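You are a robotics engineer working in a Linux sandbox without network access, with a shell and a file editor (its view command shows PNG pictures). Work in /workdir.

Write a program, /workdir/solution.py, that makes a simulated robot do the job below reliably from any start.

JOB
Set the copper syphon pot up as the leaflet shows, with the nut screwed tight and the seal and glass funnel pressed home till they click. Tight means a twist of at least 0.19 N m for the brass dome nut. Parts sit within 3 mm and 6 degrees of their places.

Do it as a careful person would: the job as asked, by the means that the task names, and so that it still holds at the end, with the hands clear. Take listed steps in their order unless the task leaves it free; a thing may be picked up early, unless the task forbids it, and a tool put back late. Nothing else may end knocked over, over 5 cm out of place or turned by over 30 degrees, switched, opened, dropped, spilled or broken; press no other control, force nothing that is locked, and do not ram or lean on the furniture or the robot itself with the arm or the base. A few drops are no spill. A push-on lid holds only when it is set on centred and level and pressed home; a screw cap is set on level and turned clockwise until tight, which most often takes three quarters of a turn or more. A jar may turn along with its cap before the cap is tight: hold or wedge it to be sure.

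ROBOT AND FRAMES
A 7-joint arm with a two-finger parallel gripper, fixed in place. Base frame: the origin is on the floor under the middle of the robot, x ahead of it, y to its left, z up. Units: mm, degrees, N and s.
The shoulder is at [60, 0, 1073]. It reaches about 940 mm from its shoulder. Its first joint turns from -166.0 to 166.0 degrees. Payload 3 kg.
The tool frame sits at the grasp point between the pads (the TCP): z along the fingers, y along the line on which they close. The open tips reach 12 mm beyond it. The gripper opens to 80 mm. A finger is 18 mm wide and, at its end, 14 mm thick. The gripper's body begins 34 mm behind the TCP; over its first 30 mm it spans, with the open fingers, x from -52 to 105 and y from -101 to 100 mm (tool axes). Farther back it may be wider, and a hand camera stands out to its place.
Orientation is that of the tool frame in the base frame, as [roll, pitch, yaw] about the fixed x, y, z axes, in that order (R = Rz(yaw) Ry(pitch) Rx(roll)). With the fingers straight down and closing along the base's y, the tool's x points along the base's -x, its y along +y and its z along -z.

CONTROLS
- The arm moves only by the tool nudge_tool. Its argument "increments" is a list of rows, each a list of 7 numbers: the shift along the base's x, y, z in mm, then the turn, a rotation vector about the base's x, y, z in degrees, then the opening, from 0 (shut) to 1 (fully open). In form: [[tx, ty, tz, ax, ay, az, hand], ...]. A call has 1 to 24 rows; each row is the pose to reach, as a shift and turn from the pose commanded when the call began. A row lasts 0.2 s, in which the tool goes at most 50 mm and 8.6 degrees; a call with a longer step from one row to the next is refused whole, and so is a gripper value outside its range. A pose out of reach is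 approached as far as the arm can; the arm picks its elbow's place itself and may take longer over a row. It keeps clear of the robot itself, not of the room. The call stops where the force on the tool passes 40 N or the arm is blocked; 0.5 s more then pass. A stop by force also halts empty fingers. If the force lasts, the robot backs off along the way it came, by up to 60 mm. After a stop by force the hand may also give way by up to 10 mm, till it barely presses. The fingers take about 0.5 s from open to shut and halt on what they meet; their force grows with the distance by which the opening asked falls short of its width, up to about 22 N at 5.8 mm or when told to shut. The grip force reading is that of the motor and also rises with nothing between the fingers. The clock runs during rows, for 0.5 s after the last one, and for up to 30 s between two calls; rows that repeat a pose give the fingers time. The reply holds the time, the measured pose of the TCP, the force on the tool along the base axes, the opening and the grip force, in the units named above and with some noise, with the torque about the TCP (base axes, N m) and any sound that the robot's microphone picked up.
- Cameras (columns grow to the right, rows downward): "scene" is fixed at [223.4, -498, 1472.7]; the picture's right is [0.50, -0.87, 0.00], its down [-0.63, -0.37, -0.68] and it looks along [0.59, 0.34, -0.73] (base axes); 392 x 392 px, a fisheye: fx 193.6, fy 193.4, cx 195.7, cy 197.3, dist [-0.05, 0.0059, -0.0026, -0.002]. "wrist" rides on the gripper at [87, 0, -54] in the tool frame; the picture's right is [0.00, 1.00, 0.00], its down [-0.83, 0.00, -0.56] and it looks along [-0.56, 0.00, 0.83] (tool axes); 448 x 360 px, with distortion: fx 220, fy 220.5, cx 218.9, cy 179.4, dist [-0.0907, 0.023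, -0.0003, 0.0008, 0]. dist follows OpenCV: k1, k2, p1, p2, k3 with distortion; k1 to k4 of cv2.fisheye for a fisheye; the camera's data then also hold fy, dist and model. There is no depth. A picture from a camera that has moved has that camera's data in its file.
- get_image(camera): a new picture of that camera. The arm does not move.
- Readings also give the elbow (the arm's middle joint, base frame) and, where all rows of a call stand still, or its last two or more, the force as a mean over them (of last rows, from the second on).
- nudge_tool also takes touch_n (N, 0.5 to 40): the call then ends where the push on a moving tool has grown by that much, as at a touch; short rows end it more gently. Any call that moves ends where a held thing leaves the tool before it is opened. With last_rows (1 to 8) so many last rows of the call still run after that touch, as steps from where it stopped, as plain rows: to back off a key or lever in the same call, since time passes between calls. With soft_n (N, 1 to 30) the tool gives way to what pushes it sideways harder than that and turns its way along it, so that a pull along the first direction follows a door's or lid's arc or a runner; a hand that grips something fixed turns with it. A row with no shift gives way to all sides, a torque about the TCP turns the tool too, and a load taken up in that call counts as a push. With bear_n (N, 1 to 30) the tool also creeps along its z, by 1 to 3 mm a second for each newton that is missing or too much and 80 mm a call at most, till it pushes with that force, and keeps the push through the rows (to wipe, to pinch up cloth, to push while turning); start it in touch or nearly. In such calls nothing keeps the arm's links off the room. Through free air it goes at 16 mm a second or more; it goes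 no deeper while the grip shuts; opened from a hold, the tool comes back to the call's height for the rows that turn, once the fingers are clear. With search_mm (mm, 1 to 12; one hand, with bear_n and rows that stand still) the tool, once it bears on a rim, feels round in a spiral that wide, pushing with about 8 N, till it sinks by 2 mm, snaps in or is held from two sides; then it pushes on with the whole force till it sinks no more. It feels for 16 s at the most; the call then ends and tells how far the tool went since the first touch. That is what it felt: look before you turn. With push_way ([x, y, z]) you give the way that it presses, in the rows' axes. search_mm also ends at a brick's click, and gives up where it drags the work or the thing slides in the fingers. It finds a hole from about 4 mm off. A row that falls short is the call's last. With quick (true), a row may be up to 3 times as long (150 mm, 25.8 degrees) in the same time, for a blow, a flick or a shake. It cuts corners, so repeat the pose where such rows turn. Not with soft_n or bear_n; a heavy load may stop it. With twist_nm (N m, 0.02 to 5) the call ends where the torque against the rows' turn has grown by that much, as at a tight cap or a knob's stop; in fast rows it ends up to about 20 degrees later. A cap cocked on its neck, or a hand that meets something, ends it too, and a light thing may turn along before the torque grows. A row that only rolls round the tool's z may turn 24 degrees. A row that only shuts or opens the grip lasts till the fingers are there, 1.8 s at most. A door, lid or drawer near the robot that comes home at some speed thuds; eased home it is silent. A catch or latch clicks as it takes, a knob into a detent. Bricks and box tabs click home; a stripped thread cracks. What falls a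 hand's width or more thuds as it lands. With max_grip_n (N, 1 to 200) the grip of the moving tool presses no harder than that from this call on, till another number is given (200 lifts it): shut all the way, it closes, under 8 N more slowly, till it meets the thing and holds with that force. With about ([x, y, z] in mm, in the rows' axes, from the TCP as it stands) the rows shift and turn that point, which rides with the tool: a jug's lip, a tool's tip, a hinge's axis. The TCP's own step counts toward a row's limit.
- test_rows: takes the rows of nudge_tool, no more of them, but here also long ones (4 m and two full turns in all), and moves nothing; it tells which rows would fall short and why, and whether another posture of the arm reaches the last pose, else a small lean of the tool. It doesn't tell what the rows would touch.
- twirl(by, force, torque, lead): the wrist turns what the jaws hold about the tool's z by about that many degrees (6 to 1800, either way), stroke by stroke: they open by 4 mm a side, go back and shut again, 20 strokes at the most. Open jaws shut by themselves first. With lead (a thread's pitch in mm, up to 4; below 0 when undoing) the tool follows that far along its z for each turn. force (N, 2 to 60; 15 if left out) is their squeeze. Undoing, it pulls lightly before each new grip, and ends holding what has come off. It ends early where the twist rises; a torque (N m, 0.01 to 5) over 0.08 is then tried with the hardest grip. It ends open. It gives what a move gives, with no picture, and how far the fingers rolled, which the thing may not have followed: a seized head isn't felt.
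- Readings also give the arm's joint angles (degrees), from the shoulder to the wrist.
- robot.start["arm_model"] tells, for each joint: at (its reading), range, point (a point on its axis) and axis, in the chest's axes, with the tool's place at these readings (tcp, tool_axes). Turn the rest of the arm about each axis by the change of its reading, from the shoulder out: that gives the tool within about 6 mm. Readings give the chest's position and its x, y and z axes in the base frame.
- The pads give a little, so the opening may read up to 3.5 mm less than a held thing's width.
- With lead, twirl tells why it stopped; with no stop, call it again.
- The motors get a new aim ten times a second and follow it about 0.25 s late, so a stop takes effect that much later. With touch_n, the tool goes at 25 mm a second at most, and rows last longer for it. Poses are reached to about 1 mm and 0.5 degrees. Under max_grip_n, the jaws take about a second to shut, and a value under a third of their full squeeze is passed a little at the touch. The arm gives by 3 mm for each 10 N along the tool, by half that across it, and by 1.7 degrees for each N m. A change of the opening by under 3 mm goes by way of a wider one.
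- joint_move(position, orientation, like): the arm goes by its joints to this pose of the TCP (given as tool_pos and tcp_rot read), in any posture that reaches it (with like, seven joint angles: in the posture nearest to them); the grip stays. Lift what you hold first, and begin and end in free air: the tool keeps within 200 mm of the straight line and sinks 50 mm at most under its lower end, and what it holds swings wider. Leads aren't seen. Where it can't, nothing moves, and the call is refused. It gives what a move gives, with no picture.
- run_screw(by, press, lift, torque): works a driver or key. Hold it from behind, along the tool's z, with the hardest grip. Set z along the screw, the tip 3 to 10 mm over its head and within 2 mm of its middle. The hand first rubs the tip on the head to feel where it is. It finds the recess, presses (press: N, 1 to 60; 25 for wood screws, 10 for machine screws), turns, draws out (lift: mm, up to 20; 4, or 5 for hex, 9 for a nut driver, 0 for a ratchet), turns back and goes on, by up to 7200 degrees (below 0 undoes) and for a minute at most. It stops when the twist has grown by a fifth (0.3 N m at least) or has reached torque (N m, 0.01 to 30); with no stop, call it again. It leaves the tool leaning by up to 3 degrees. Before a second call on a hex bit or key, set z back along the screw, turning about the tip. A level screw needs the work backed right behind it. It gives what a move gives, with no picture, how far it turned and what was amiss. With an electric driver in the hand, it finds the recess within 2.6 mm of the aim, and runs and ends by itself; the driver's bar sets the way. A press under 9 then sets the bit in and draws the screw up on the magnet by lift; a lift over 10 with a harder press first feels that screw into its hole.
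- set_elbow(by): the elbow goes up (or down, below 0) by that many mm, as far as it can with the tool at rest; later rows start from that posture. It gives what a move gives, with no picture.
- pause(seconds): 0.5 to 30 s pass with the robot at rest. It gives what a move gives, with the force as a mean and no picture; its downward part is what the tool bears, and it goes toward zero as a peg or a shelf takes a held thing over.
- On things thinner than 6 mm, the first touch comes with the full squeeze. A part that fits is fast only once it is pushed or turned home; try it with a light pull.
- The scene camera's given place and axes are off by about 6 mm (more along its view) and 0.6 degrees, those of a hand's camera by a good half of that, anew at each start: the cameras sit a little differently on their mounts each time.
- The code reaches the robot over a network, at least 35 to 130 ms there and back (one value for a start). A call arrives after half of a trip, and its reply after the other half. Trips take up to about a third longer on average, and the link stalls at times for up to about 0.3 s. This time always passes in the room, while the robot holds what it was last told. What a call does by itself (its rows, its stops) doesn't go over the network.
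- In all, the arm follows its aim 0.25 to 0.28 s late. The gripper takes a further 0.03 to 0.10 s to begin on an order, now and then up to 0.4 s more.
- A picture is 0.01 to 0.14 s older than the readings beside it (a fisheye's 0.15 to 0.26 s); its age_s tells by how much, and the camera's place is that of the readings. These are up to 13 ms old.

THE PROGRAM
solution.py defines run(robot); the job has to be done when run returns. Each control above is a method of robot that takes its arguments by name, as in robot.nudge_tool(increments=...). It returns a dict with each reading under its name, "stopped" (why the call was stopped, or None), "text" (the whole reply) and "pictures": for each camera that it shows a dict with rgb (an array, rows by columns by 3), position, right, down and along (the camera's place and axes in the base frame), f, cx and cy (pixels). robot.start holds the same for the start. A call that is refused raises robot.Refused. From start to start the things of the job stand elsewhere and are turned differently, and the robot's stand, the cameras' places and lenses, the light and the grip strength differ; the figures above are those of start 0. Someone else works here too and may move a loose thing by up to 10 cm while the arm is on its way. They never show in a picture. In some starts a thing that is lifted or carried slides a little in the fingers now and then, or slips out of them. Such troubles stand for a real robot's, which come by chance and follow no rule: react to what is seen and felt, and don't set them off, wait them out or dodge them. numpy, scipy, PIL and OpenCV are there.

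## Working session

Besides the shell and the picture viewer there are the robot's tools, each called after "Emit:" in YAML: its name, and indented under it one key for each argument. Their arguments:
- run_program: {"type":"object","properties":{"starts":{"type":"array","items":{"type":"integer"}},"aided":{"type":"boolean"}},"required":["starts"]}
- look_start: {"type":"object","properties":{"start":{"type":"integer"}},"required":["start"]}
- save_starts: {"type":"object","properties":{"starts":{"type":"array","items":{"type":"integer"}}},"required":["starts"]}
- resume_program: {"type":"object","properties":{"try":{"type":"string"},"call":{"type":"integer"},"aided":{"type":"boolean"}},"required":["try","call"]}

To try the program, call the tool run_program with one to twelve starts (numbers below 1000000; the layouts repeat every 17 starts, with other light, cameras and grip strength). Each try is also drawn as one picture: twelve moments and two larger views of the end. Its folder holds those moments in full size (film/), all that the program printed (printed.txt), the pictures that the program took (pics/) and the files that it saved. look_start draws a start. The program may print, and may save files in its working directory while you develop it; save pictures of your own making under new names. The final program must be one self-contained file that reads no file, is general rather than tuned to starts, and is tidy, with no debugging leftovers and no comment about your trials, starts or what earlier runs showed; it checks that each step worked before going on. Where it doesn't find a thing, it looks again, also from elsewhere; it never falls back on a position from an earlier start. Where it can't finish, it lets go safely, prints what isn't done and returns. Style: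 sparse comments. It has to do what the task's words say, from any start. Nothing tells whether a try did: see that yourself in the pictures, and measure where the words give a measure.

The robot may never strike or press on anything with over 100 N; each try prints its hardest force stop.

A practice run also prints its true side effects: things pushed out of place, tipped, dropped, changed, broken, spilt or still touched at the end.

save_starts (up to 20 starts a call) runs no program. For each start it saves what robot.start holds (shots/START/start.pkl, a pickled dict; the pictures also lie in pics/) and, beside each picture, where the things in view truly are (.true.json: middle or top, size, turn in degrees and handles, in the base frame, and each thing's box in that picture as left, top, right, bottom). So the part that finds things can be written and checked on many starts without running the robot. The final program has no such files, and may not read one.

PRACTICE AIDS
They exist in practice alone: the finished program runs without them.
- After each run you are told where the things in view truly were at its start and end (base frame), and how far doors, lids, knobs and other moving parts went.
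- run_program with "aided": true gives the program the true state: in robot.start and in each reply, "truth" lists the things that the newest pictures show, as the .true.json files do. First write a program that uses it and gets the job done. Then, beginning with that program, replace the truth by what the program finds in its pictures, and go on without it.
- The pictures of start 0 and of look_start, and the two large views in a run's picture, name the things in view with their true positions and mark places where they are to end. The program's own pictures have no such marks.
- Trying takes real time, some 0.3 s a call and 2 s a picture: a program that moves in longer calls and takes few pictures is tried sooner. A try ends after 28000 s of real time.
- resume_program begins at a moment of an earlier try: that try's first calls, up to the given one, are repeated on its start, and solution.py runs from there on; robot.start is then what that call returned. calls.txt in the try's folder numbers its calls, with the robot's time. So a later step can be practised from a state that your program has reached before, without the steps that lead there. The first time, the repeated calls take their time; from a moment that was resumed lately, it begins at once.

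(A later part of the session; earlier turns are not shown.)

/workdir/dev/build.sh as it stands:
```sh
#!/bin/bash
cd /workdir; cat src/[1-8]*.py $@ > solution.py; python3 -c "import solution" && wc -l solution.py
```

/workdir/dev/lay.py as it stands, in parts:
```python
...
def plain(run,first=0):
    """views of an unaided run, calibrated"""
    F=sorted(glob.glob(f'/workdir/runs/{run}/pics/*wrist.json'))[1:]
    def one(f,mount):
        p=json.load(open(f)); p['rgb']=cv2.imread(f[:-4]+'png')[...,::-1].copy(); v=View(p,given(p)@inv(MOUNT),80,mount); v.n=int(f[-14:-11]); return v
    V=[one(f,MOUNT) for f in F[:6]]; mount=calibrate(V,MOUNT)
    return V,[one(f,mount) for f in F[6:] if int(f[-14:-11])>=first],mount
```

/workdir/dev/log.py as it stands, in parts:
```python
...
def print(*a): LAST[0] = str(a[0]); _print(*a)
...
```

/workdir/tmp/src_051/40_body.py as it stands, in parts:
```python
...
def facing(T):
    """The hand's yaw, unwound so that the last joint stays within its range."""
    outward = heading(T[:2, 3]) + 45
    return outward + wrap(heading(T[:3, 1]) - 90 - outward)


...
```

Emit:
run_program:
  starts: [1013,1014,1015,1016,1017,1018,1019,1020,1021,1022,1023,1024]

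```text
start 1013: the program ran to its end; ended at 930 s after 452 calls; force stops 0; side effects: none; picture: runs/051_start1013/film.png
truly, at the start (base frame, mm): copper spirit burner middle [644.0, 379.0, 769.0], turned -46.0 degrees; white wick holder middle [370.0, 691.0, 775.0], turned -64.0 degrees; steel snuffer middle [497.0, 349.0, 761.0], turned -12.0 degrees; steel windscreen middle [696.0, 248.0, 777.0], turned -19.0 degrees; copper fork arm middle [304.0, 547.0, 754.0], turned -64.0 degrees; collared glass globe middle [422.0, 634.0, 818.0], turned -64.0 degrees; white cloth filter middle [340.0, 763.0, 803.0], turned -64.0 degrees; copper syphon lid middle [778.0, 340.0, 764.0], turned -41.0 degrees; round handled stirrer middle [445.0, 697.0, 823.0], turned -64.0 degrees; brass dome nut middle [434.0, 415.0, 761.0], turned -39.0 degrees; red rubber seal middle [547.0, 300.0, 760.0], turned -13.0 degrees; small glass funnel middle [406.0, 738.0, 877.0], turned -64.0 degrees; walnut syphon stand middle [535.0, 493.0, 854.0], turned -45.0 degrees
truly, at the end (base frame, mm): steel windscreen middle [548.0, 479.0, 814.0], turned 45.0 degrees; copper fork arm middle [524.0, 504.0, 944.0], turned -47.0 degrees; collared glass globe middle [546.0, 480.0, 905.0], turned -107.0 degrees; white cloth filter middle [546.0, 480.0, 1025.0], turned -58.0 degrees; copper syphon lid middle [546.0, 481.0, 1089.0], turned -29.0 degrees; brass dome nut middle [494.0, 535.0, 960.0], turned -58.0 degrees; red rubber seal middle [546.0, 480.0, 960.0], turned 5.0 degrees; small glass funnel middle [546.0, 480.0, 977.0], turned -84.0 degrees; walnut syphon stand middle [535.0, 493.0, 854.0], turned -45.0 degrees
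seal: it slipped out of the fingers
The syphon pot is set up.

start 1014: the program ran to its end; ended at 827 s after 402 calls; force stops 0; side effects: none; picture: runs/051_start1014/film.png
truly, at the start (base frame, mm): copper spirit burner middle [622.0, 384.0, 769.0], turned -39.0 degrees; white wick holder middle [364.0, 687.0, 775.0], turned -26.0 degrees; steel snuffer middle [499.0, 363.0, 761.0], turned -68.0 degrees; steel windscreen middle [677.0, 272.0, 777.0], turned -12.0 degrees; copper fork arm middle [343.0, 530.0, 754.0], turned -43.0 degrees; collared glass globe middle [440.0, 674.0, 818.0], turned -26.0 degrees; white cloth filter middle [296.0, 726.0, 803.0], turned -26.0 degrees; copper syphon lid middle [742.0, 390.0, 764.0], turned -52.0 degrees; round handled stirrer middle [419.0, 738.0, 823.0], turned -26.0 degrees; brass dome nut middle [444.0, 395.0, 761.0], turned -41.0 degrees; red rubber seal middle [590.0, 307.0, 760.0], turned -30.0 degrees; small glass funnel middle [364.0, 747.0, 877.0], turned -26.0 degrees
truly, at the end (base frame, mm): steel windscreen middle [549.0, 481.0, 814.0], turned 52.0 degrees; copper fork arm middle [523.0, 503.0, 944.0], turned -47.0 degrees; collared glass globe middle [546.0, 480.0, 905.0], turned -70.0 degrees; white cloth filter middle [547.0, 480.0, 1025.0], turned -53.0 degrees; copper syphon lid middle [546.0, 479.0, 1089.0], turned -38.0 degrees; round handled stirrer middle [608.0, 471.0, 838.0], turned 135.0 degrees; brass dome nut middle [494.0, 535.0, 960.0], turned 20.0 degrees; red rubber seal middle [546.0, 480.0, 960.0], turned -25.0 degrees; small glass funnel middle [546.0, 480.0, 977.0], turned -47.0 degrees; walnut syphon stand middle [535.0, 493.0, 854.0],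 turned -45.0 degrees
The syphon pot is set up.

start 1015: the program ran to its end; ended at 821 s after 399 calls; force stops 0; side effects: none; picture: runs/051_start1015/film.png
truly, at the start (base frame, mm): copper spirit burner middle [638.0, 379.0, 769.0], turned -44.0 degrees; white wick holder middle [393.0, 687.0, 775.0], turned -40.0 degrees; steel snuffer middle [398.0, 413.0, 761.0], turned -39.0 degrees; steel windscreen middle [698.0, 267.0, 777.0], turned -71.0 degrees; copper fork arm middle [314.0, 582.0, 754.0], turned -46.0 degrees; collared glass globe middle [463.0, 656.0, 818.0], turned -40.0 degrees; white cloth filter middle [337.0, 742.0, 803.0], turned -40.0 degrees; copper syphon lid middle [753.0, 370.0, 764.0], turned -41.0 degrees; round handled stirrer middle [459.0, 722.0, 823.0], turned -40.0 degrees; brass dome nut middle [429.0, 463.0, 761.0], turned -64.0 degrees; red rubber seal middle [526.0, 324.0, 760.0], turned -68.0 degrees; small glass funnel middle [407.0, 745.0, 877.0], turned -40.0 degrees
truly, at the end (base frame, mm): copper spirit burner middle [549.0, 480.0, 782.0], turned 30.0 degrees; steel windscreen middle [549.0, 480.0, 814.0], turned -9.0 degrees; copper fork arm middle [524.0, 503.0, 944.0], turned -48.0 degrees; collared glass globe middle [546.0, 478.0, 905.0], turned -72.0 degrees; white cloth filter middle [546.0, 478.0, 1025.0], turned -59.0 degrees; copper syphon lid middle [546.0, 477.0, 1089.0], turned -16.0 degrees; brass dome nut middle [495.0, 535.0, 960.0], turned -95.0 degrees; red rubber seal middle [546.0, 478.0, 960.0], turned -56.0 degrees; small glass funnel middle [546.0, 478.0, 977.0], turned -59.0 degrees; walnut syphon stand middle [535.0, 493.0, 854.0], turned -46.0 degrees
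truly, parts that move: dial turns from 0 (shut) to 355 (open) degrees: 0 at the start, 0 to 0 on the way, 0 at the end
The syphon pot is set up.

start 1016: the program ran to its end; ended at 856 s after 413 calls; force stops 0; side effects: none; picture: runs/051_start1016/film.png
truly, at the start (base frame, mm): copper spirit burner middle [644.0, 412.0, 769.0], turned -47.0 degrees; white wick holder middle [333.0, 699.0, 775.0], turned -44.0 degrees; steel snuffer middle [477.0, 345.0, 761.0], turned -63.0 degrees; steel windscreen middle [630.0, 281.0, 777.0], turned -72.0 degrees; copper fork arm middle [319.0, 592.0, 754.0], turned -37.0 degrees; collared glass globe middle [401.0, 663.0, 818.0], turned -44.0 degrees; copper syphon lid middle [739.0, 377.0, 764.0], turned -45.0 degrees; round handled stirrer middle [401.0, 730.0, 823.0], turned -44.0 degrees; brass dome nut middle [436.0, 430.0, 761.0], turned -64.0 degrees; red rubber seal middle [528.0, 322.0, 760.0], turned -38.0 degrees; small glass funnel middle [351.0, 756.0, 877.0], turned -44.0 degrees; walnut syphon stand middle [535.0, 493.0, 854.0], turned -45.0 degrees; beech drying board middle [366.0, 714.0, 810.0], turned -44.0 degrees
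truly, at the end (base frame, mm): copper spirit burner middle [550.0, 490.0, 782.0], turned 139.0 degrees; steel windscreen middle [550.0, 491.0, 814.0], turned -5.0 degrees; copper fork arm middle [524.0, 511.0, 944.0], turned -43.0 degrees; collared glass globe middle [548.0, 489.0, 905.0], turned -66.0 degrees; white cloth filter middle [548.0, 489.0, 1025.0], turned -67.0 degrees; copper syphon lid middle [549.0, 489.0, 1089.0], turned -28.0 degrees; round handled stirrer middle [611.0, 483.0, 838.0], turned -42.0 degrees; brass dome nut middle [493.0, 540.0, 960.0], turned -96.0 degrees; red rubber seal middle [549.0, 489.0, 960.0], turned -21.0 degrees; small glass funnel middle [549.0, 489.0, 977.0], turned -67.0 degrees; walnut syphon stand middle [536.0, 502.0, 854.0], turned -42.0 degrees
The syphon pot is set up.

start 1017: the program ran to its end; ended at 1616 s after 716 calls; force stops 1, the hardest at 40 N; side effects: none; picture: runs/051_start1017/film.png
truly, at the start (base frame, mm): copper spirit burner middle [648.0, 410.0, 769.0], turned -43.0 degrees; white wick holder middle [364.0, 660.0, 775.0], turned -46.0 degrees; steel snuffer middle [475.0, 426.0, 761.0], turned -60.0 degrees; steel windscreen middle [642.0, 259.0, 777.0], turned -67.0 degrees; copper fork arm middle [332.0, 534.0, 754.0], turned -57.0 degrees; collared glass globe middle [431.0, 623.0, 818.0], turned -46.0 degrees; white cloth filter middle [314.0, 720.0, 803.0], turned -46.0 degrees; copper syphon lid middle [768.0, 354.0, 764.0], turned -27.0 degrees; round handled stirrer middle [434.0, 689.0, 823.0], turned -46.0 degrees; brass dome nut middle [430.0, 390.0, 761.0], turned -80.0 degrees; red rubber seal middle [494.0, 349.0, 760.0], turned -47.0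 degrees; small glass funnel middle [385.0, 717.0, 877.0], turned -46.0 degrees; beech drying board middle [398.0, 674.0, 810.0], turned -46.0 degrees
truly, at the end (base frame, mm): copper spirit burner middle [548.0, 482.0, 782.0], turned 128.0 degrees; steel snuffer middle [549.0, 482.0, 822.0], turned -9.0 degrees; steel windscreen middle [548.0, 482.0, 814.0], turned -4.0 degrees; copper fork arm middle [523.0, 505.0, 944.0], turned -48.0 degrees; collared glass globe middle [546.0, 480.0, 905.0], turned -94.0 degrees; white cloth filter middle [546.0, 480.0, 1025.0], turned -57.0 degrees; copper syphon lid middle [548.0, 480.0, 1089.0], turned -14.0 degrees; round handled stirrer middle [700.0, 476.0, 755.0], turned 50.0 degrees; brass dome nut middle [495.0, 538.0, 960.0], turned -101.0 degrees; red rubber seal middle [546.0, 480.0, 960.0], turned -33.0 degrees; small glass funnel middle [546.0, 480.0, 977.0], turned -59.0 degrees; walnut syphon stand middle [535.0, 496.0, 854.0], turned -46.0 degrees
lid: it slipped out of the fingers
stirrer: it slipped out of the fingers
stirrer: there is no room to take hold
stirrer: it slipped out of the fingers
stirrer: there is no room to take hold
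stirrer: there is no room to take hold
stirrer: there is no room to take hold
Stopped: the stirrer would not go in its place. Not done: stirrer.

start 1018: the program ran to its end; ended at 942 s after 487 calls; force stops 0; side effects: none; picture: runs/051_start1018/film.png
truly, at the start (base frame, mm): copper spirit burner middle [638.0, 388.0, 769.0], turned -46.0 degrees; white wick holder middle [368.0, 718.0, 775.0], turned -30.0 degrees; steel snuffer middle [472.0, 361.0, 761.0], turned -77.0 degrees; steel windscreen middle [687.0, 272.0, 777.0], turned -16.0 degrees; copper fork arm middle [323.0, 590.0, 754.0], turned -42.0 degrees; collared glass globe middle [443.0, 700.0, 818.0], turned -30.0 degrees; white cloth filter middle [304.0, 763.0, 803.0], turned -30.0 degrees; copper syphon lid middle [758.0, 388.0, 764.0], turned -48.0 degrees; round handled stirrer middle [428.0, 765.0, 823.0], turned -30.0 degrees; brass dome nut middle [423.0, 445.0, 761.0], turned -82.0 degrees; red rubber seal middle [542.0, 314.0, 760.0], turned -55.0 degrees; small glass funnel middle [373.0, 778.0, 877.0], turned -30.0 degrees
truly, at the end (base frame, mm): copper fork arm middle [525.0, 504.0, 944.0], turned -48.0 degrees; collared glass globe middle [547.0, 478.0, 905.0], turned -72.0 degrees; white cloth filter middle [547.0, 478.0, 1025.0], turned -61.0 degrees; copper syphon lid middle [548.0, 478.0, 1089.0], turned -38.0 degrees; brass dome nut middle [496.0, 536.0, 960.0], turned -32.0 degrees; red rubber seal middle [547.0, 478.0, 960.0], turned -44.0 degrees; small glass funnel middle [547.0, 478.0, 977.0], turned -62.0 degrees; walnut syphon stand middle [536.0, 494.0, 854.0], turned -47.0 degrees
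lid: it slipped out of the fingers
The syphon pot is set up.

start 1019: the program ran to its end; ended at 811 s after 409 calls; force stops 0; side effects: none; picture: runs/051_start1019/film.png
truly, at the start (base frame, mm): copper spirit burner middle [630.0, 381.0, 769.0], turned -46.0 degrees; white wick holder middle [321.0, 704.0, 775.0], turned -51.0 degrees; steel snuffer middle [441.0, 414.0, 761.0], turned -56.0 degrees; steel windscreen middle [687.0, 279.0, 777.0], turned -26.0 degrees; copper fork arm middle [314.0, 561.0, 754.0], turned -61.0 degrees; collared glass globe middle [384.0, 660.0, 818.0], turned -51.0 degrees; white cloth filter middle [277.0, 769.0, 803.0], turned -51.0 degrees; copper syphon lid middle [762.0, 377.0, 764.0], turned -39.0 degrees; round handled stirrer middle [393.0, 726.0, 823.0], turned -51.0 degrees; brass dome nut middle [395.0, 465.0, 761.0], turned -73.0 degrees; red rubber seal middle [533.0, 304.0, 760.0], turned -59.0 degrees; small glass funnel middle [347.0, 758.0, 877.0], turned -51.0 degrees; beech drying board middle [356.0, 714.0, 810.0], turned -51.0 degrees
truly, at the end (base frame, mm): steel windscreen middle [548.0, 481.0, 814.0], turned 36.0 degrees; copper fork arm middle [524.0, 503.0, 944.0], turned -47.0 degrees; collared glass globe middle [547.0, 478.0, 905.0], turned -71.0 degrees; white cloth filter middle [548.0, 478.0, 1025.0], turned -71.0 degrees; copper syphon lid middle [546.0, 478.0, 1089.0], turned -26.0 degrees; brass dome nut middle [495.0, 535.0, 960.0], turned -101.0 degrees; red rubber seal middle [547.0, 478.0, 960.0], turned -46.0 degrees; small glass funnel middle [547.0, 478.0, 977.0], turned -72.0 degrees; walnut syphon stand middle [535.0, 493.0, 854.0], turned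 -46.0 degrees
The syphon pot is set up.

start 1020: the program ran to its end; ended at 914 s after 451 calls; force stops 0; side effects: none; picture: runs/051_start1020/film.png
truly, at the start (base frame, mm): copper spirit burner middle [637.0, 396.0, 769.0], turned -35.0 degrees; white wick holder middle [415.0, 712.0, 775.0], turned -25.0 degrees; steel snuffer middle [492.0, 338.0, 761.0], turned -68.0 degrees; steel windscreen middle [672.0, 263.0, 777.0], turned -36.0 degrees; copper fork arm middle [318.0, 610.0, 754.0], turned -32.0 degrees; collared glass globe middle [491.0, 700.0, 818.0], turned -25.0 degrees; white cloth filter middle [347.0, 750.0, 803.0], turned -25.0 degrees; copper syphon lid middle [757.0, 378.0, 764.0], turned -56.0 degrees; round handled stirrer middle [470.0, 763.0, 823.0], turned -25.0 degrees; brass dome nut middle [420.0, 578.0, 761.0], turned -54.0 degrees; red rubber seal middle [451.0, 400.0, 760.0], turned -37.0 degrees; small glass funnel middle [415.0, 771.0, 877.0], turned -25.0 degrees
truly, at the end (base frame, mm): copper spirit burner middle [548.0, 481.0, 782.0], turned 147.0 degrees; steel windscreen middle [549.0, 481.0, 814.0], turned 26.0 degrees; copper fork arm middle [524.0, 504.0, 944.0], turned -48.0 degrees; collared glass globe middle [546.0, 480.0, 905.0], turned -96.0 degrees; white cloth filter middle [546.0, 480.0, 1025.0], turned -48.0 degrees; copper syphon lid middle [546.0, 481.0, 1089.0], turned -44.0 degrees; brass dome nut middle [495.0, 536.0, 960.0], turned -39.0 degrees; red rubber seal middle [546.0, 480.0, 960.0], turned -36.0 degrees; small glass funnel middle [546.0, 480.0, 977.0], turned -48.0 degrees; walnut syphon stand middle [535.0, 494.0, 854.0], turned -46.0 degrees
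fork arm: the fingers did not close on it
The syphon pot is set up.

start 1021: the program ran to its end; ended at 849 s after 411 calls; force stops 0; side effects: none; picture: runs/051_start1021/film.png
truly, at the start (base frame, mm): copper spirit burner middle [621.0, 378.0, 769.0], turned -47.0 degrees; steel snuffer middle [462.0, 386.0, 761.0], turned -58.0 degrees; steel windscreen middle [676.0, 260.0, 777.0], turned -27.0 degrees; copper fork arm middle [306.0, 567.0, 754.0], turned -56.0 degrees; collared glass globe middle [443.0, 687.0, 818.0], turned -27.0 degrees; white cloth filter middle [300.0, 741.0, 803.0], turned -27.0 degrees; copper syphon lid middle [688.0, 444.0, 764.0], turned -44.0 degrees; round handled stirrer middle [423.0, 750.0, 823.0], turned -27.0 degrees; red rubber seal middle [505.0, 346.0, 760.0], turned -7.0 degrees; small glass funnel middle [368.0, 761.0, 877.0], turned -27.0 degrees
truly, at the end (base frame, mm): copper fork arm middle [523.0, 503.0, 944.0], turned -46.0 degrees; collared glass globe middle [547.0, 479.0, 905.0], turned -70.0 degrees; white cloth filter middle [547.0, 479.0, 1025.0], turned -53.0 degrees; copper syphon lid middle [546.0, 480.0, 1089.0], turned -103.0 degrees; brass dome nut middle [493.0, 534.0, 960.0], turned -54.0 degrees; red rubber seal middle [547.0, 479.0, 960.0], turned 7.0 degrees; small glass funnel middle [547.0, 479.0, 977.0], turned -46.0 degrees; walnut syphon stand middle [535.0, 493.0, 854.0], turned -45.0 degrees
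The syphon pot is set up.

start 1022: the program ran to its end; ended at 936 s after 447 calls; force stops 0; side effects: none; picture: runs/051_start1022/film.png
truly, at the start (base frame, mm): copper spirit burner middle [621.0, 385.0, 769.0], turned -47.0 degrees; white wick holder middle [360.0, 691.0, 775.0], turned -28.0 degrees; steel snuffer middle [508.0, 354.0, 761.0], turned -40.0 degrees; steel windscreen middle [648.0, 289.0, 777.0], turned -8.0 degrees; copper fork arm middle [334.0, 552.0, 754.0], turned -34.0 degrees; collared glass globe middle [436.0, 676.0, 818.0], turned -28.0 degrees; white cloth filter middle [294.0, 733.0, 803.0], turned -28.0 degrees; copper syphon lid middle [692.0, 439.0, 764.0], turned -54.0 degrees; round handled stirrer middle [418.0, 740.0, 823.0], turned -28.0 degrees; brass dome nut middle [407.0, 473.0, 761.0], turned -68.0 degrees; red rubber seal middle [567.0, 338.0, 760.0], turned -50.0 degrees; small glass funnel middle [363.0, 751.0, 877.0], turned -28.0 degrees; beech drying board middle [389.0, 715.0, 810.0], turned -28.0 degrees
truly, at the end (base frame, mm): copper spirit burner middle [546.0, 479.0, 782.0], turned 158.0 degrees; steel windscreen middle [547.0, 480.0, 814.0], turned 55.0 degrees; copper fork arm middle [523.0, 502.0, 944.0], turned -48.0 degrees; collared glass globe middle [545.0, 476.0, 905.0], turned -69.0 degrees; white cloth filter middle [545.0, 477.0, 1025.0], turned -50.0 degrees; copper syphon lid middle [545.0, 476.0, 1089.0], turned -103.0 degrees; brass dome nut middle [494.0, 533.0, 960.0], turned -86.0 degrees; red rubber seal middle [545.0, 476.0, 960.0], turned -62.0 degrees; small glass funnel middle [545.0, 476.0, 977.0], turned -48.0 degrees; walnut syphon stand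 middle [534.0, 492.0, 854.0], turned -46.0 degrees
wick holder: it does not go in
The syphon pot is set up.

start 1023: the program ran to its end; ended at 855 s after 420 calls; force stops 0; side effects: none; picture: runs/051_start1023/film.png
truly, at the start (base frame, mm): copper spirit burner middle [644.0, 399.0, 769.0], turned -59.0 degrees; white wick holder middle [361.0, 715.0, 775.0], turned -32.0 degrees; steel snuffer middle [453.0, 361.0, 761.0], turned -23.0 degrees; steel windscreen middle [628.0, 264.0, 777.0], turned -45.0 degrees; copper fork arm middle [363.0, 567.0, 754.0], turned -34.0 degrees; collared glass globe middle [435.0, 694.0, 818.0], turned -32.0 degrees; white cloth filter middle [298.0, 761.0, 803.0], turned -32.0 degrees; copper syphon lid middle [765.0, 347.0, 764.0], turned -41.0 degrees; round handled stirrer middle [422.0, 759.0, 823.0], turned -32.0 degrees; brass dome nut middle [453.0, 429.0, 761.0], turned -74.0 degrees; red rubber seal middle [516.0, 313.0, 760.0], turned -29.0 degrees; small glass funnel middle [368.0, 774.0, 877.0], turned -32.0 degrees
truly, at the end (base frame, mm): steel windscreen middle [549.0, 482.0, 814.0], turned 18.0 degrees; copper fork arm middle [524.0, 504.0, 944.0], turned -47.0 degrees; collared glass globe middle [546.0, 480.0, 905.0], turned -71.0 degrees; white cloth filter middle [546.0, 480.0, 1025.0], turned -59.0 degrees; copper syphon lid middle [546.0, 479.0, 1089.0], turned -28.0 degrees; brass dome nut middle [494.0, 535.0, 960.0], turned -101.0 degrees; red rubber seal middle [546.0, 480.0, 960.0], turned -16.0 degrees; small glass funnel middle [546.0, 480.0, 977.0], turned -59.0 degrees; walnut syphon stand middle [535.0, 494.0, 854.0], turned -45.0 degrees
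The syphon pot is set up.

start 1024: the program ran to its end; ended at 852 s after 416 calls; force stops 0; side effects: none; picture: runs/051_start1024/film.png
truly, at the start (base frame, mm): copper spirit burner middle [623.0, 389.0, 769.0], turned -45.0 degrees; white wick holder middle [398.0, 694.0, 775.0], turned -15.0 degrees; steel snuffer middle [423.0, 458.0, 761.0], turned -57.0 degrees; steel windscreen middle [632.0, 269.0, 777.0], turned -53.0 degrees; copper fork arm middle [338.0, 560.0, 754.0], turned -49.0 degrees; collared glass globe middle [475.0, 696.0, 818.0], turned -15.0 degrees; white cloth filter middle [324.0, 720.0, 803.0], turned -15.0 degrees; copper syphon lid middle [766.0, 356.0, 764.0], turned -55.0 degrees; round handled stirrer middle [443.0, 754.0, 823.0], turned -15.0 degrees; brass dome nut middle [454.0, 404.0, 761.0], turned -42.0 degrees; red rubber seal middle [516.0, 356.0, 760.0], turned -29.0 degrees; small glass funnel middle [387.0, 753.0, 877.0], turned -15.0 degrees; walnut syphon stand middle [535.0, 493.0, 854.0], turned -45.0 degrees
truly, at the end (base frame, mm): copper spirit burner middle [548.0, 479.0, 782.0], turned 137.0 degrees; steel windscreen middle [548.0, 479.0, 814.0], turned 10.0 degrees; copper fork arm middle [524.0, 503.0, 944.0], turned -47.0 degrees; collared glass globe middle [546.0, 479.0, 905.0], turned -95.0 degrees; white cloth filter middle [546.0, 479.0, 1025.0], turned -35.0 degrees; copper syphon lid middle [546.0, 478.0, 1089.0], turned -42.0 degrees; brass dome nut middle [494.0, 534.0, 960.0], turned -56.0 degrees; red rubber seal middle [546.0, 479.0, 960.0], turned -16.0 degrees; small glass funnel middle [546.0, 479.0, 977.0], turned -36.0 degrees; walnut syphon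 stand middle [535.0, 493.0, 854.0], turned -46.0 degrees
The syphon pot is set up.
```

```bash
cd /workdir; ls runs/051_start1017 runs/051_start1017/film | head -30; ls runs/051_start1017/pics | grep -c wrist.png; grep -n -i -E "stopped|thud|left" runs/051_start1017/calls.txt | tail -22 | cut -c1-220; sed -n 500,503p runs/051_start1017/calls.txt | cut -c1-200
```

```text
runs/051_start1017:
calls.txt
film
film.png
pics
printed.txt
solution.py

runs/051_start1017/film:
00_0s.png
01_63s.png
02_99s.png
03_132s.png
04_189s.png
05_265s.png
06_517s.png
07_772s.png
08_1059s.png
09_1240s.png
10_1453s.png
11_1616s.png
124
500 1087.1 s get_image
501 1089.0 s nudge_tool
502 1094.4 s nudge_tool
503 1096.0 s nudge_tool
```

View /workdir/runs/051_start1017/film.png

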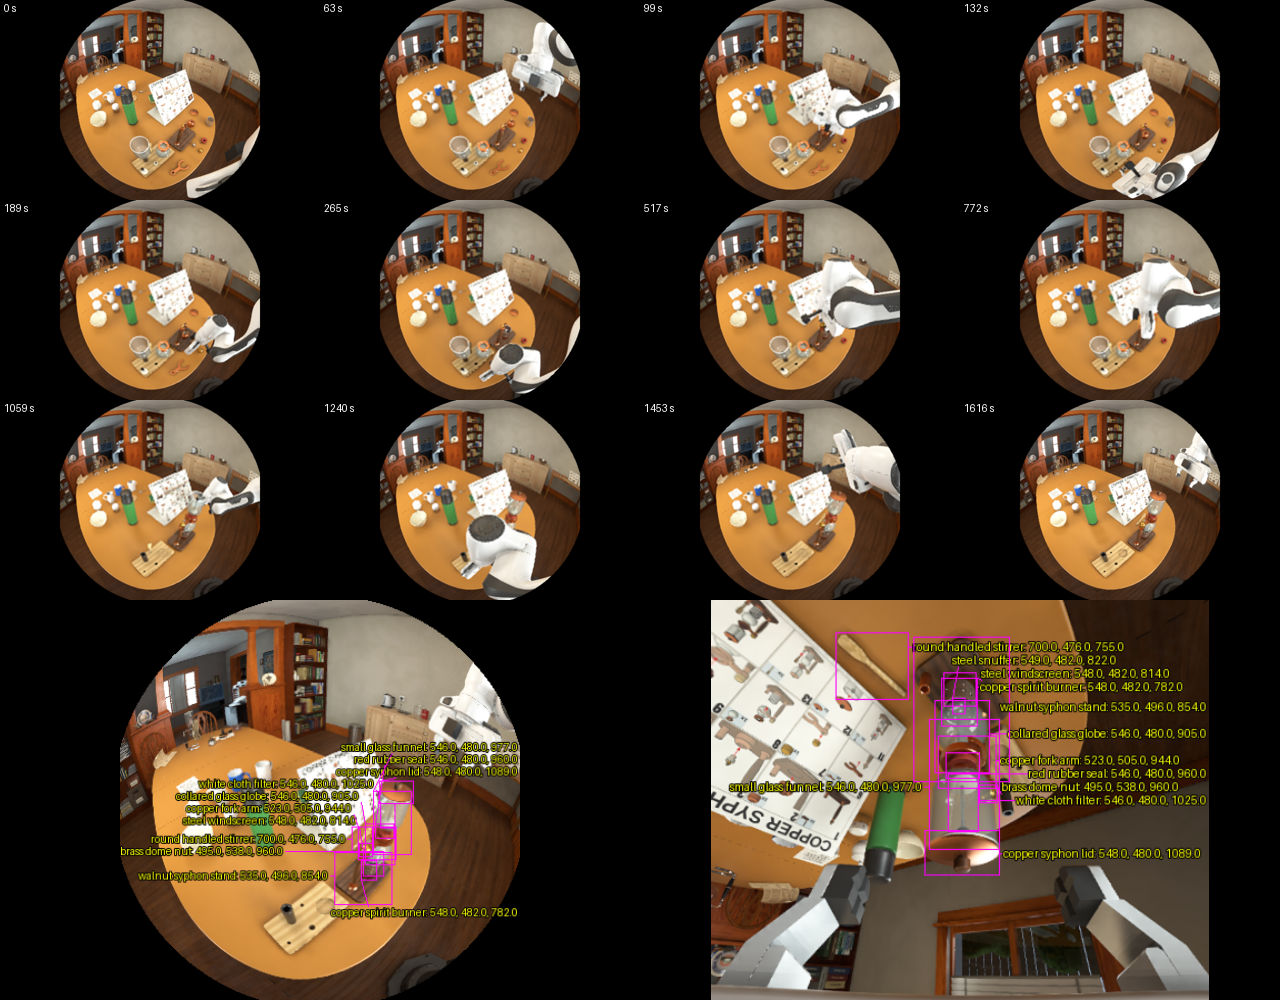

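```bash
cd /workdir && cat > dev/strip.py <<'E'
import sys,glob,json,cv2,numpy as np
run,a,b=sys.argv[1],int(sys.argv[2]),int(sys.argv[3]); cols=int(sys.argv[4]) if len(sys.argv)>4 else 6
calls=[l.split() for l in open(f'/workdir/runs/{run}/calls.txt') if 'get_image' in l]
F=sorted(glob.glob(f'/workdir/runs/{run}/pics/*wrist.png'))[1:]; ims=[]
for k in range(a,min(b,len(F))):
    im=cv2.imread(F[k])[::-1,::-1]; w=1560//cols; im=cv2.resize(im,(w,w*360//448),interpolation=cv2.INTER_AREA)
    t=f'{k} c{calls[k][0]} {float(calls[k][1]):.0f}s'; cv2.putText(im,t,(3,14),0,.5,(0,0,0),3); cv2.putText(im,t,(3,14),0,.5,(0,255,255),1); ims.append(im)
while len(ims)%cols: ims.append(0*ims[0])
cv2.imwrite('/workdir/tmp/s.png',np.vstack([np.hstack(ims[i:i+cols]) for i in range(0,len(ims),cols)]))
E
python3 dev/strip.py 051_start1017 72 108; cat runs/051_start1017/printed.txt
```

```text
lid: it slipped out of the fingers
stirrer: it slipped out of the fingers
stirrer: there is no room to take hold
stirrer: it slipped out of the fingers
stirrer: there is no room to take hold
stirrer: there is no room to take hold
stirrer: there is no room to take hold
Stopped: the stirrer would not go in its place. Not done: stirrer.
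```

View /workdir/tmp/s.png

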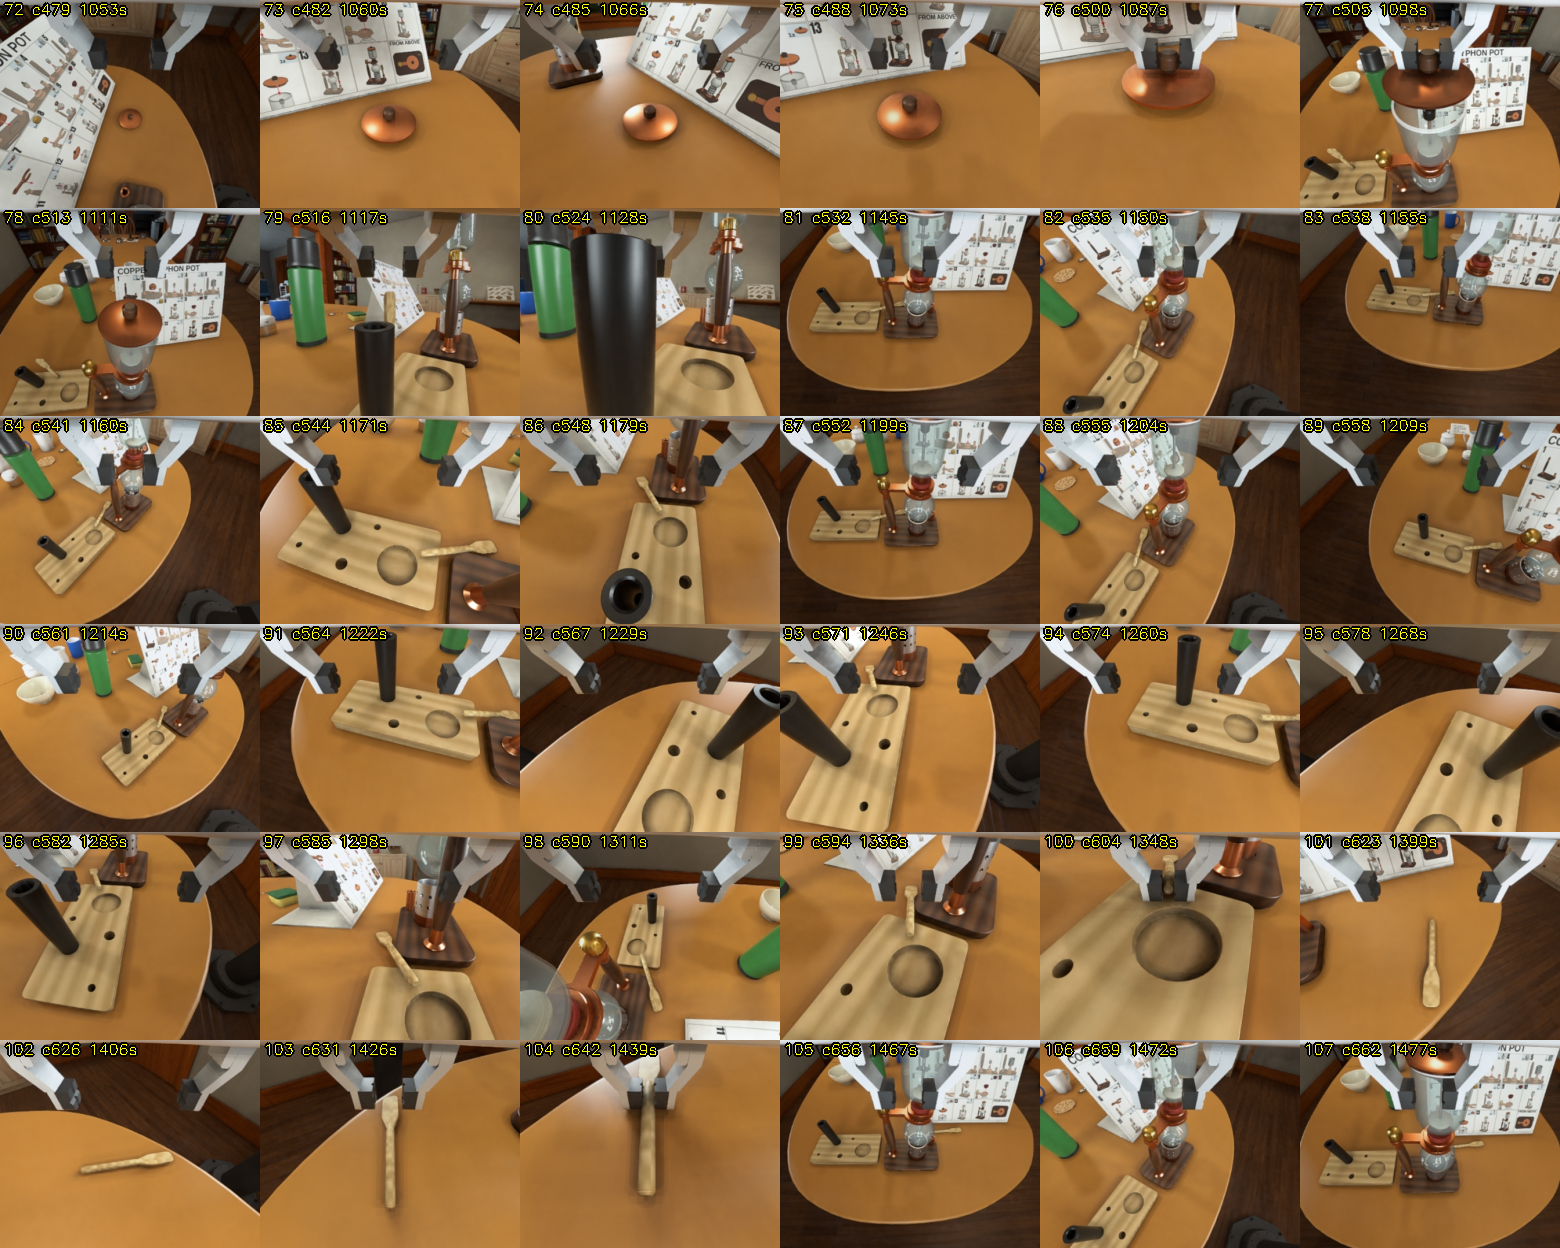

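```bash
cd /workdir && sed -n '524,530p;604,656p' runs/051_start1017/calls.txt | sed 's/ s /:/; s/nudge_tool/n/' | tr '\n' '|'; cat > tmp/a.py <<'E'
exec(open('/workdir/dev/lay.py').read())
V0,V,mount=plain('051_start1017',first=79)
for v in V:
    k=v.n-1
    if k in (79,80,99,100,101,102,103,104,105): print(k,v.tool[:3,3].round(),round(facing(v.tool)),v.tool[:3,2].round(2))
E
python3 tmp/a.py; ls runs/051_start1017/pics | sed -n '1,6p'; cat runs/051_start1017/pics/104_wrist.json | head -c 600
```

```text
524 1127.8:get_image|525 1129.9:n|526 1131.1:n|527 1137.8:n|528 1139.3:n|529 1140.7:n|530 1143.4:n|604 1348.4:get_image|605 1350.5:n|606 1351.8:n|607 1362.8:n|608 1365.4:n|609 1367.3:joint_move|610 1369.1:joint_move|611 1371.0:joint_move|612 1372.8:joint_move|613 1374.7:joint_move|614 1376.6:joint_move|615 1380.5:n|616 1382.5:n|617 1385.3:n|618 1386.6:n|619 1388.5:n|620 1393.8:n|621 1397.5:n|622 1398.9:pause|623 1399.0:get_image|624 1404.2:n|625 1405.7:pause|626 1405.8:get_image|627 1415.8:n|628 1420.9:n|629 1423.9:n|630 1425.4:pause|631 1425.6:get_image|632 1426.7:n|633 1427.8:n|634 1428.8:n|635 1431.7:n|636 1432.7:n|637 1433.7:n|638 1434.8:n|639 1435.8:n|640 1437.3:n|641 1438.8:pause|642 1439.0:get_image|643 1441.1:n|644 1442.3:n|645 1449.4:n|646 1451.3:joint_move|647 1453.3:joint_move|648 1454.8:n|649 1456.6:n|650 1458.6:joint_move|651 1460.5:joint_move|652 1462.5:joint_move|653 1464.5:joint_move|654 1465.7:n|655 1467.2:pause|656 1467.3:get_image|99 [467. 420. 822.] 40 [ 0.13  0.12 -0.98]
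000_scene.json
000_scene.png
000_wrist.json
000_wrist.png
004_wrist.json
004_wrist.pngcat: runs/051_start1017/pics/104_wrist.json: No such file or directory
```

```bash
cd /workdir && python3 dev/strip.py 051_start1017 24 72 8; awk 'NR>1{d=$2-p; if ($4=="joint_move" && d<1.7) print; } {p=$2}' runs/051_start1017/calls.txt; grep -c . runs/051_start1017/calls.txt
```

```text
716
```

View /workdir/tmp/s.png

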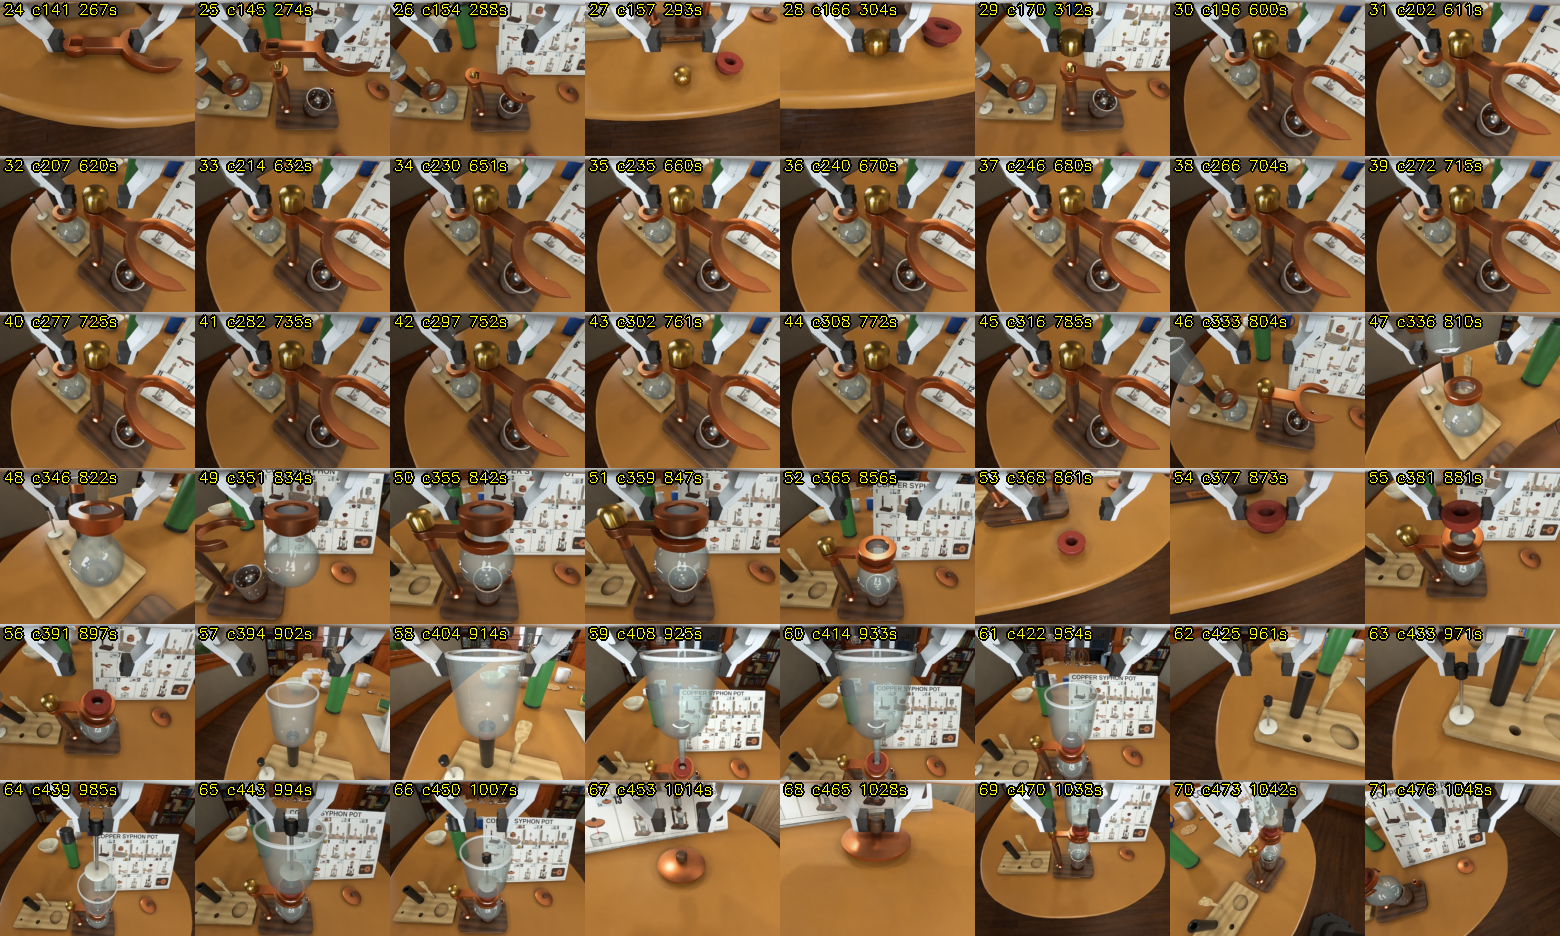

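```bash
cd /workdir && for r in runs/051_*; do echo $r $(awk 'NR>1{d=$2-p; if ($4=="twirl") printf "%d:%.0f ",$1,d; } {p=$2}' $r/calls.txt) pics $(grep -c get_image $r/calls.txt); done; dev/build.sh dev/log.py
```

```text
runs/051_start1013 192:60 197:60 200:58 pics 73
runs/051_start1014 184:60 186:60 189:48 pics 64
runs/051_start1015 201:59 206:60 207:34 pics 68
runs/051_start1016 189:59 192:59 197:44 pics 65
runs/051_start1017 180:68 181:60 185:60 189:72 pics 123
runs/051_start1018 206:59 207:60 212:34 pics 75
runs/051_start1019 190:59 195:60 200:35 pics 63
runs/051_start1020 222:68 227:60 228:32 pics 71
runs/051_start1021 186:59 189:60 194:35 pics 64
runs/051_start1022 233:60 235:62 239:45 pics 74
runs/051_start1023 196:60 197:62 199:36 pics 67
runs/051_start1024 197:60 202:62 207:44 pics 65
1901 solution.py
```

Emit:
run_program:
  starts: [1017,1022,1020,1016]
  aided: true

```text
start 1017: the program ran to its end; ended at 1097 s after 493 calls; force stops 0; side effects: none; picture: runs/052_start1017/film.png
truly, at the start (base frame, mm): copper spirit burner middle [648.0, 410.0, 769.0], turned -43.0 degrees; white wick holder middle [364.0, 660.0, 775.0], turned -46.0 degrees; steel snuffer middle [475.0, 426.0, 761.0], turned -60.0 degrees; steel windscreen middle [642.0, 259.0, 777.0], turned -67.0 degrees; copper fork arm middle [332.0, 534.0, 754.0], turned -57.0 degrees; collared glass globe middle [431.0, 623.0, 818.0], turned -46.0 degrees; white cloth filter middle [314.0, 720.0, 803.0], turned -46.0 degrees; copper syphon lid middle [768.0, 354.0, 764.0], turned -27.0 degrees; round handled stirrer middle [434.0, 689.0, 823.0], turned -46.0 degrees; brass dome nut middle [430.0, 390.0, 761.0], turned -80.0 degrees; red rubber seal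 middle [494.0, 349.0, 760.0], turned -47.0 degrees; small glass funnel middle [385.0, 717.0, 877.0], turned -46.0 degrees; beech drying board middle [398.0, 674.0, 810.0], turned -46.0 degrees
truly, at the end (base frame, mm): copper spirit burner middle [541.0, 485.0, 782.0], turned 127.0 degrees; steel windscreen middle [542.0, 485.0, 814.0], turned -5.0 degrees; copper fork arm middle [517.0, 507.0, 944.0], turned -49.0 degrees; collared glass globe middle [540.0, 482.0, 905.0], turned -89.0 degrees; white cloth filter middle [540.0, 482.0, 1025.0], turned -61.0 degrees; copper syphon lid middle [540.0, 482.0, 1089.0], turned -16.0 degrees; brass dome nut middle [489.0, 540.0, 960.0], turned -100.0 degrees; red rubber seal middle [540.0, 482.0, 960.0], turned -34.0 degrees; small glass funnel middle [540.0, 482.0, 977.0], turned -59.0 degrees; walnut syphon stand middle [529.0, 498.0, 854.0], turned -47.0 degrees
The syphon pot is set up.

start 1022: the program ran to its end; ended at 937 s after 451 calls; force stops 0; side effects: none; picture: runs/052_start1022/film.png
truly, at the start (base frame, mm): copper spirit burner middle [621.0, 385.0, 769.0], turned -47.0 degrees; white wick holder middle [360.0, 691.0, 775.0], turned -28.0 degrees; steel snuffer middle [508.0, 354.0, 761.0], turned -40.0 degrees; steel windscreen middle [648.0, 289.0, 777.0], turned -8.0 degrees; copper fork arm middle [334.0, 552.0, 754.0], turned -34.0 degrees; collared glass globe middle [436.0, 676.0, 818.0], turned -28.0 degrees; white cloth filter middle [294.0, 733.0, 803.0], turned -28.0 degrees; copper syphon lid middle [692.0, 439.0, 764.0], turned -54.0 degrees; round handled stirrer middle [418.0, 740.0, 823.0], turned -28.0 degrees; brass dome nut middle [407.0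, 473.0, 761.0], turned -68.0 degrees; red rubber seal middle [567.0, 338.0, 760.0], turned -50.0 degrees; small glass funnel middle [363.0, 751.0, 877.0], turned -28.0 degrees; beech drying board middle [389.0, 715.0, 810.0], turned -28.0 degrees
truly, at the end (base frame, mm): copper spirit burner middle [547.0, 480.0, 782.0], turned -58.0 degrees; steel windscreen middle [547.0, 480.0, 814.0], turned 54.0 degrees; copper fork arm middle [523.0, 503.0, 944.0], turned -48.0 degrees; collared glass globe middle [545.0, 479.0, 905.0], turned -73.0 degrees; white cloth filter middle [544.0, 478.0, 1025.0], turned -50.0 degrees; copper syphon lid middle [545.0, 479.0, 1089.0], turned -103.0 degrees; brass dome nut middle [494.0, 535.0, 960.0], turned -96.0 degrees; red rubber seal middle [545.0, 479.0, 960.0], turned -62.0 degrees; small glass funnel middle [545.0, 478.0, 977.0], turned -48.0 degrees; walnut syphon stand middle [534.0, 493.0, 854.0], turned -46.0 degrees
fork arm: it slipped out of the fingers
The syphon pot is set up.

start 1020: the program ran to its end; ended at 837 s after 415 calls; force stops 0; side effects: none; picture: runs/052_start1020/film.png
truly, at the start (base frame, mm): copper spirit burner middle [637.0, 396.0, 769.0], turned -35.0 degrees; white wick holder middle [415.0, 712.0, 775.0], turned -25.0 degrees; steel snuffer middle [492.0, 338.0, 761.0], turned -68.0 degrees; steel windscreen middle [672.0, 263.0, 777.0], turned -36.0 degrees; copper fork arm middle [318.0, 610.0, 754.0], turned -32.0 degrees; collared glass globe middle [491.0, 700.0, 818.0], turned -25.0 degrees; white cloth filter middle [347.0, 750.0, 803.0], turned -25.0 degrees; copper syphon lid middle [757.0, 378.0, 764.0], turned -56.0 degrees; round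 handled stirrer middle [470.0, 763.0, 823.0], turned -25.0 degrees; brass dome nut middle [420.0, 578.0, 761.0], turned -54.0 degrees; red rubber seal middle [451.0, 400.0, 760.0], turned -37.0 degrees; small glass funnel middle [415.0, 771.0, 877.0], turned -25.0 degrees
truly, at the end (base frame, mm): copper spirit burner middle [548.0, 480.0, 782.0], turned 147.0 degrees; steel windscreen middle [548.0, 480.0, 814.0], turned 26.0 degrees; copper fork arm middle [524.0, 504.0, 944.0], turned -47.0 degrees; collared glass globe middle [546.0, 480.0, 905.0], turned -95.0 degrees; white cloth filter middle [546.0, 479.0, 1025.0], turned -47.0 degrees; copper syphon lid middle [545.0, 479.0, 1089.0], turned -43.0 degrees; brass dome nut middle [494.0, 535.0, 960.0], turned -39.0 degrees; red rubber seal middle [546.0, 480.0, 960.0], turned -35.0 degrees; small glass funnel middle [546.0, 480.0, 977.0], turned -47.0 degrees; walnut syphon stand middle [534.0, 493.0, 854.0], turned -46.0 degrees
The syphon pot is set up.

start 1016: the program ran to its end; ended at 830 s after 415 calls; force stops 0; side effects: none; picture: runs/052_start1016/film.png
truly, at the start (base frame, mm): copper spirit burner middle [644.0, 412.0, 769.0], turned -47.0 degrees; white wick holder middle [333.0, 699.0, 775.0], turned -44.0 degrees; steel snuffer middle [477.0, 345.0, 761.0], turned -63.0 degrees; steel windscreen middle [630.0, 281.0, 777.0], turned -72.0 degrees; copper fork arm middle [319.0, 592.0, 754.0], turned -37.0 degrees; collared glass globe middle [401.0, 663.0, 818.0], turned -44.0 degrees; copper syphon lid middle [739.0, 377.0, 764.0], turned -45.0 degrees; round handled stirrer middle [401.0, 730.0, 823.0], turned -44.0 degrees; brass dome nut middle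 [436.0, 430.0, 761.0], turned -64.0 degrees; red rubber seal middle [528.0, 322.0, 760.0], turned -38.0 degrees; small glass funnel middle [351.0, 756.0, 877.0], turned -44.0 degrees; walnut syphon stand middle [535.0, 493.0, 854.0], turned -45.0 degrees; beech drying board middle [366.0, 714.0, 810.0], turned -44.0 degrees
truly, at the end (base frame, mm): copper spirit burner middle [549.0, 481.0, 782.0], turned 136.0 degrees; steel windscreen middle [549.0, 481.0, 814.0], turned -8.0 degrees; copper fork arm middle [524.0, 504.0, 944.0], turned -47.0 degrees; collared glass globe middle [546.0, 479.0, 905.0], turned -70.0 degrees; white cloth filter middle [545.0, 479.0, 1025.0], turned -59.0 degrees; copper syphon lid middle [546.0, 480.0, 1089.0], turned -44.0 degrees; round handled stirrer middle [609.0, 471.0, 838.0], turned -45.0 degrees; brass dome nut middle [494.0, 535.0, 960.0], turned -73.0 degrees; red rubber seal middle [546.0, 479.0, 960.0], turned -25.0 degrees; small glass funnel middle [546.0, 479.0, 977.0], turned -71.0 degrees; walnut syphon stand middle [535.0, 494.0, 854.0], turned -45.0 degrees
The syphon pot is set up.
```

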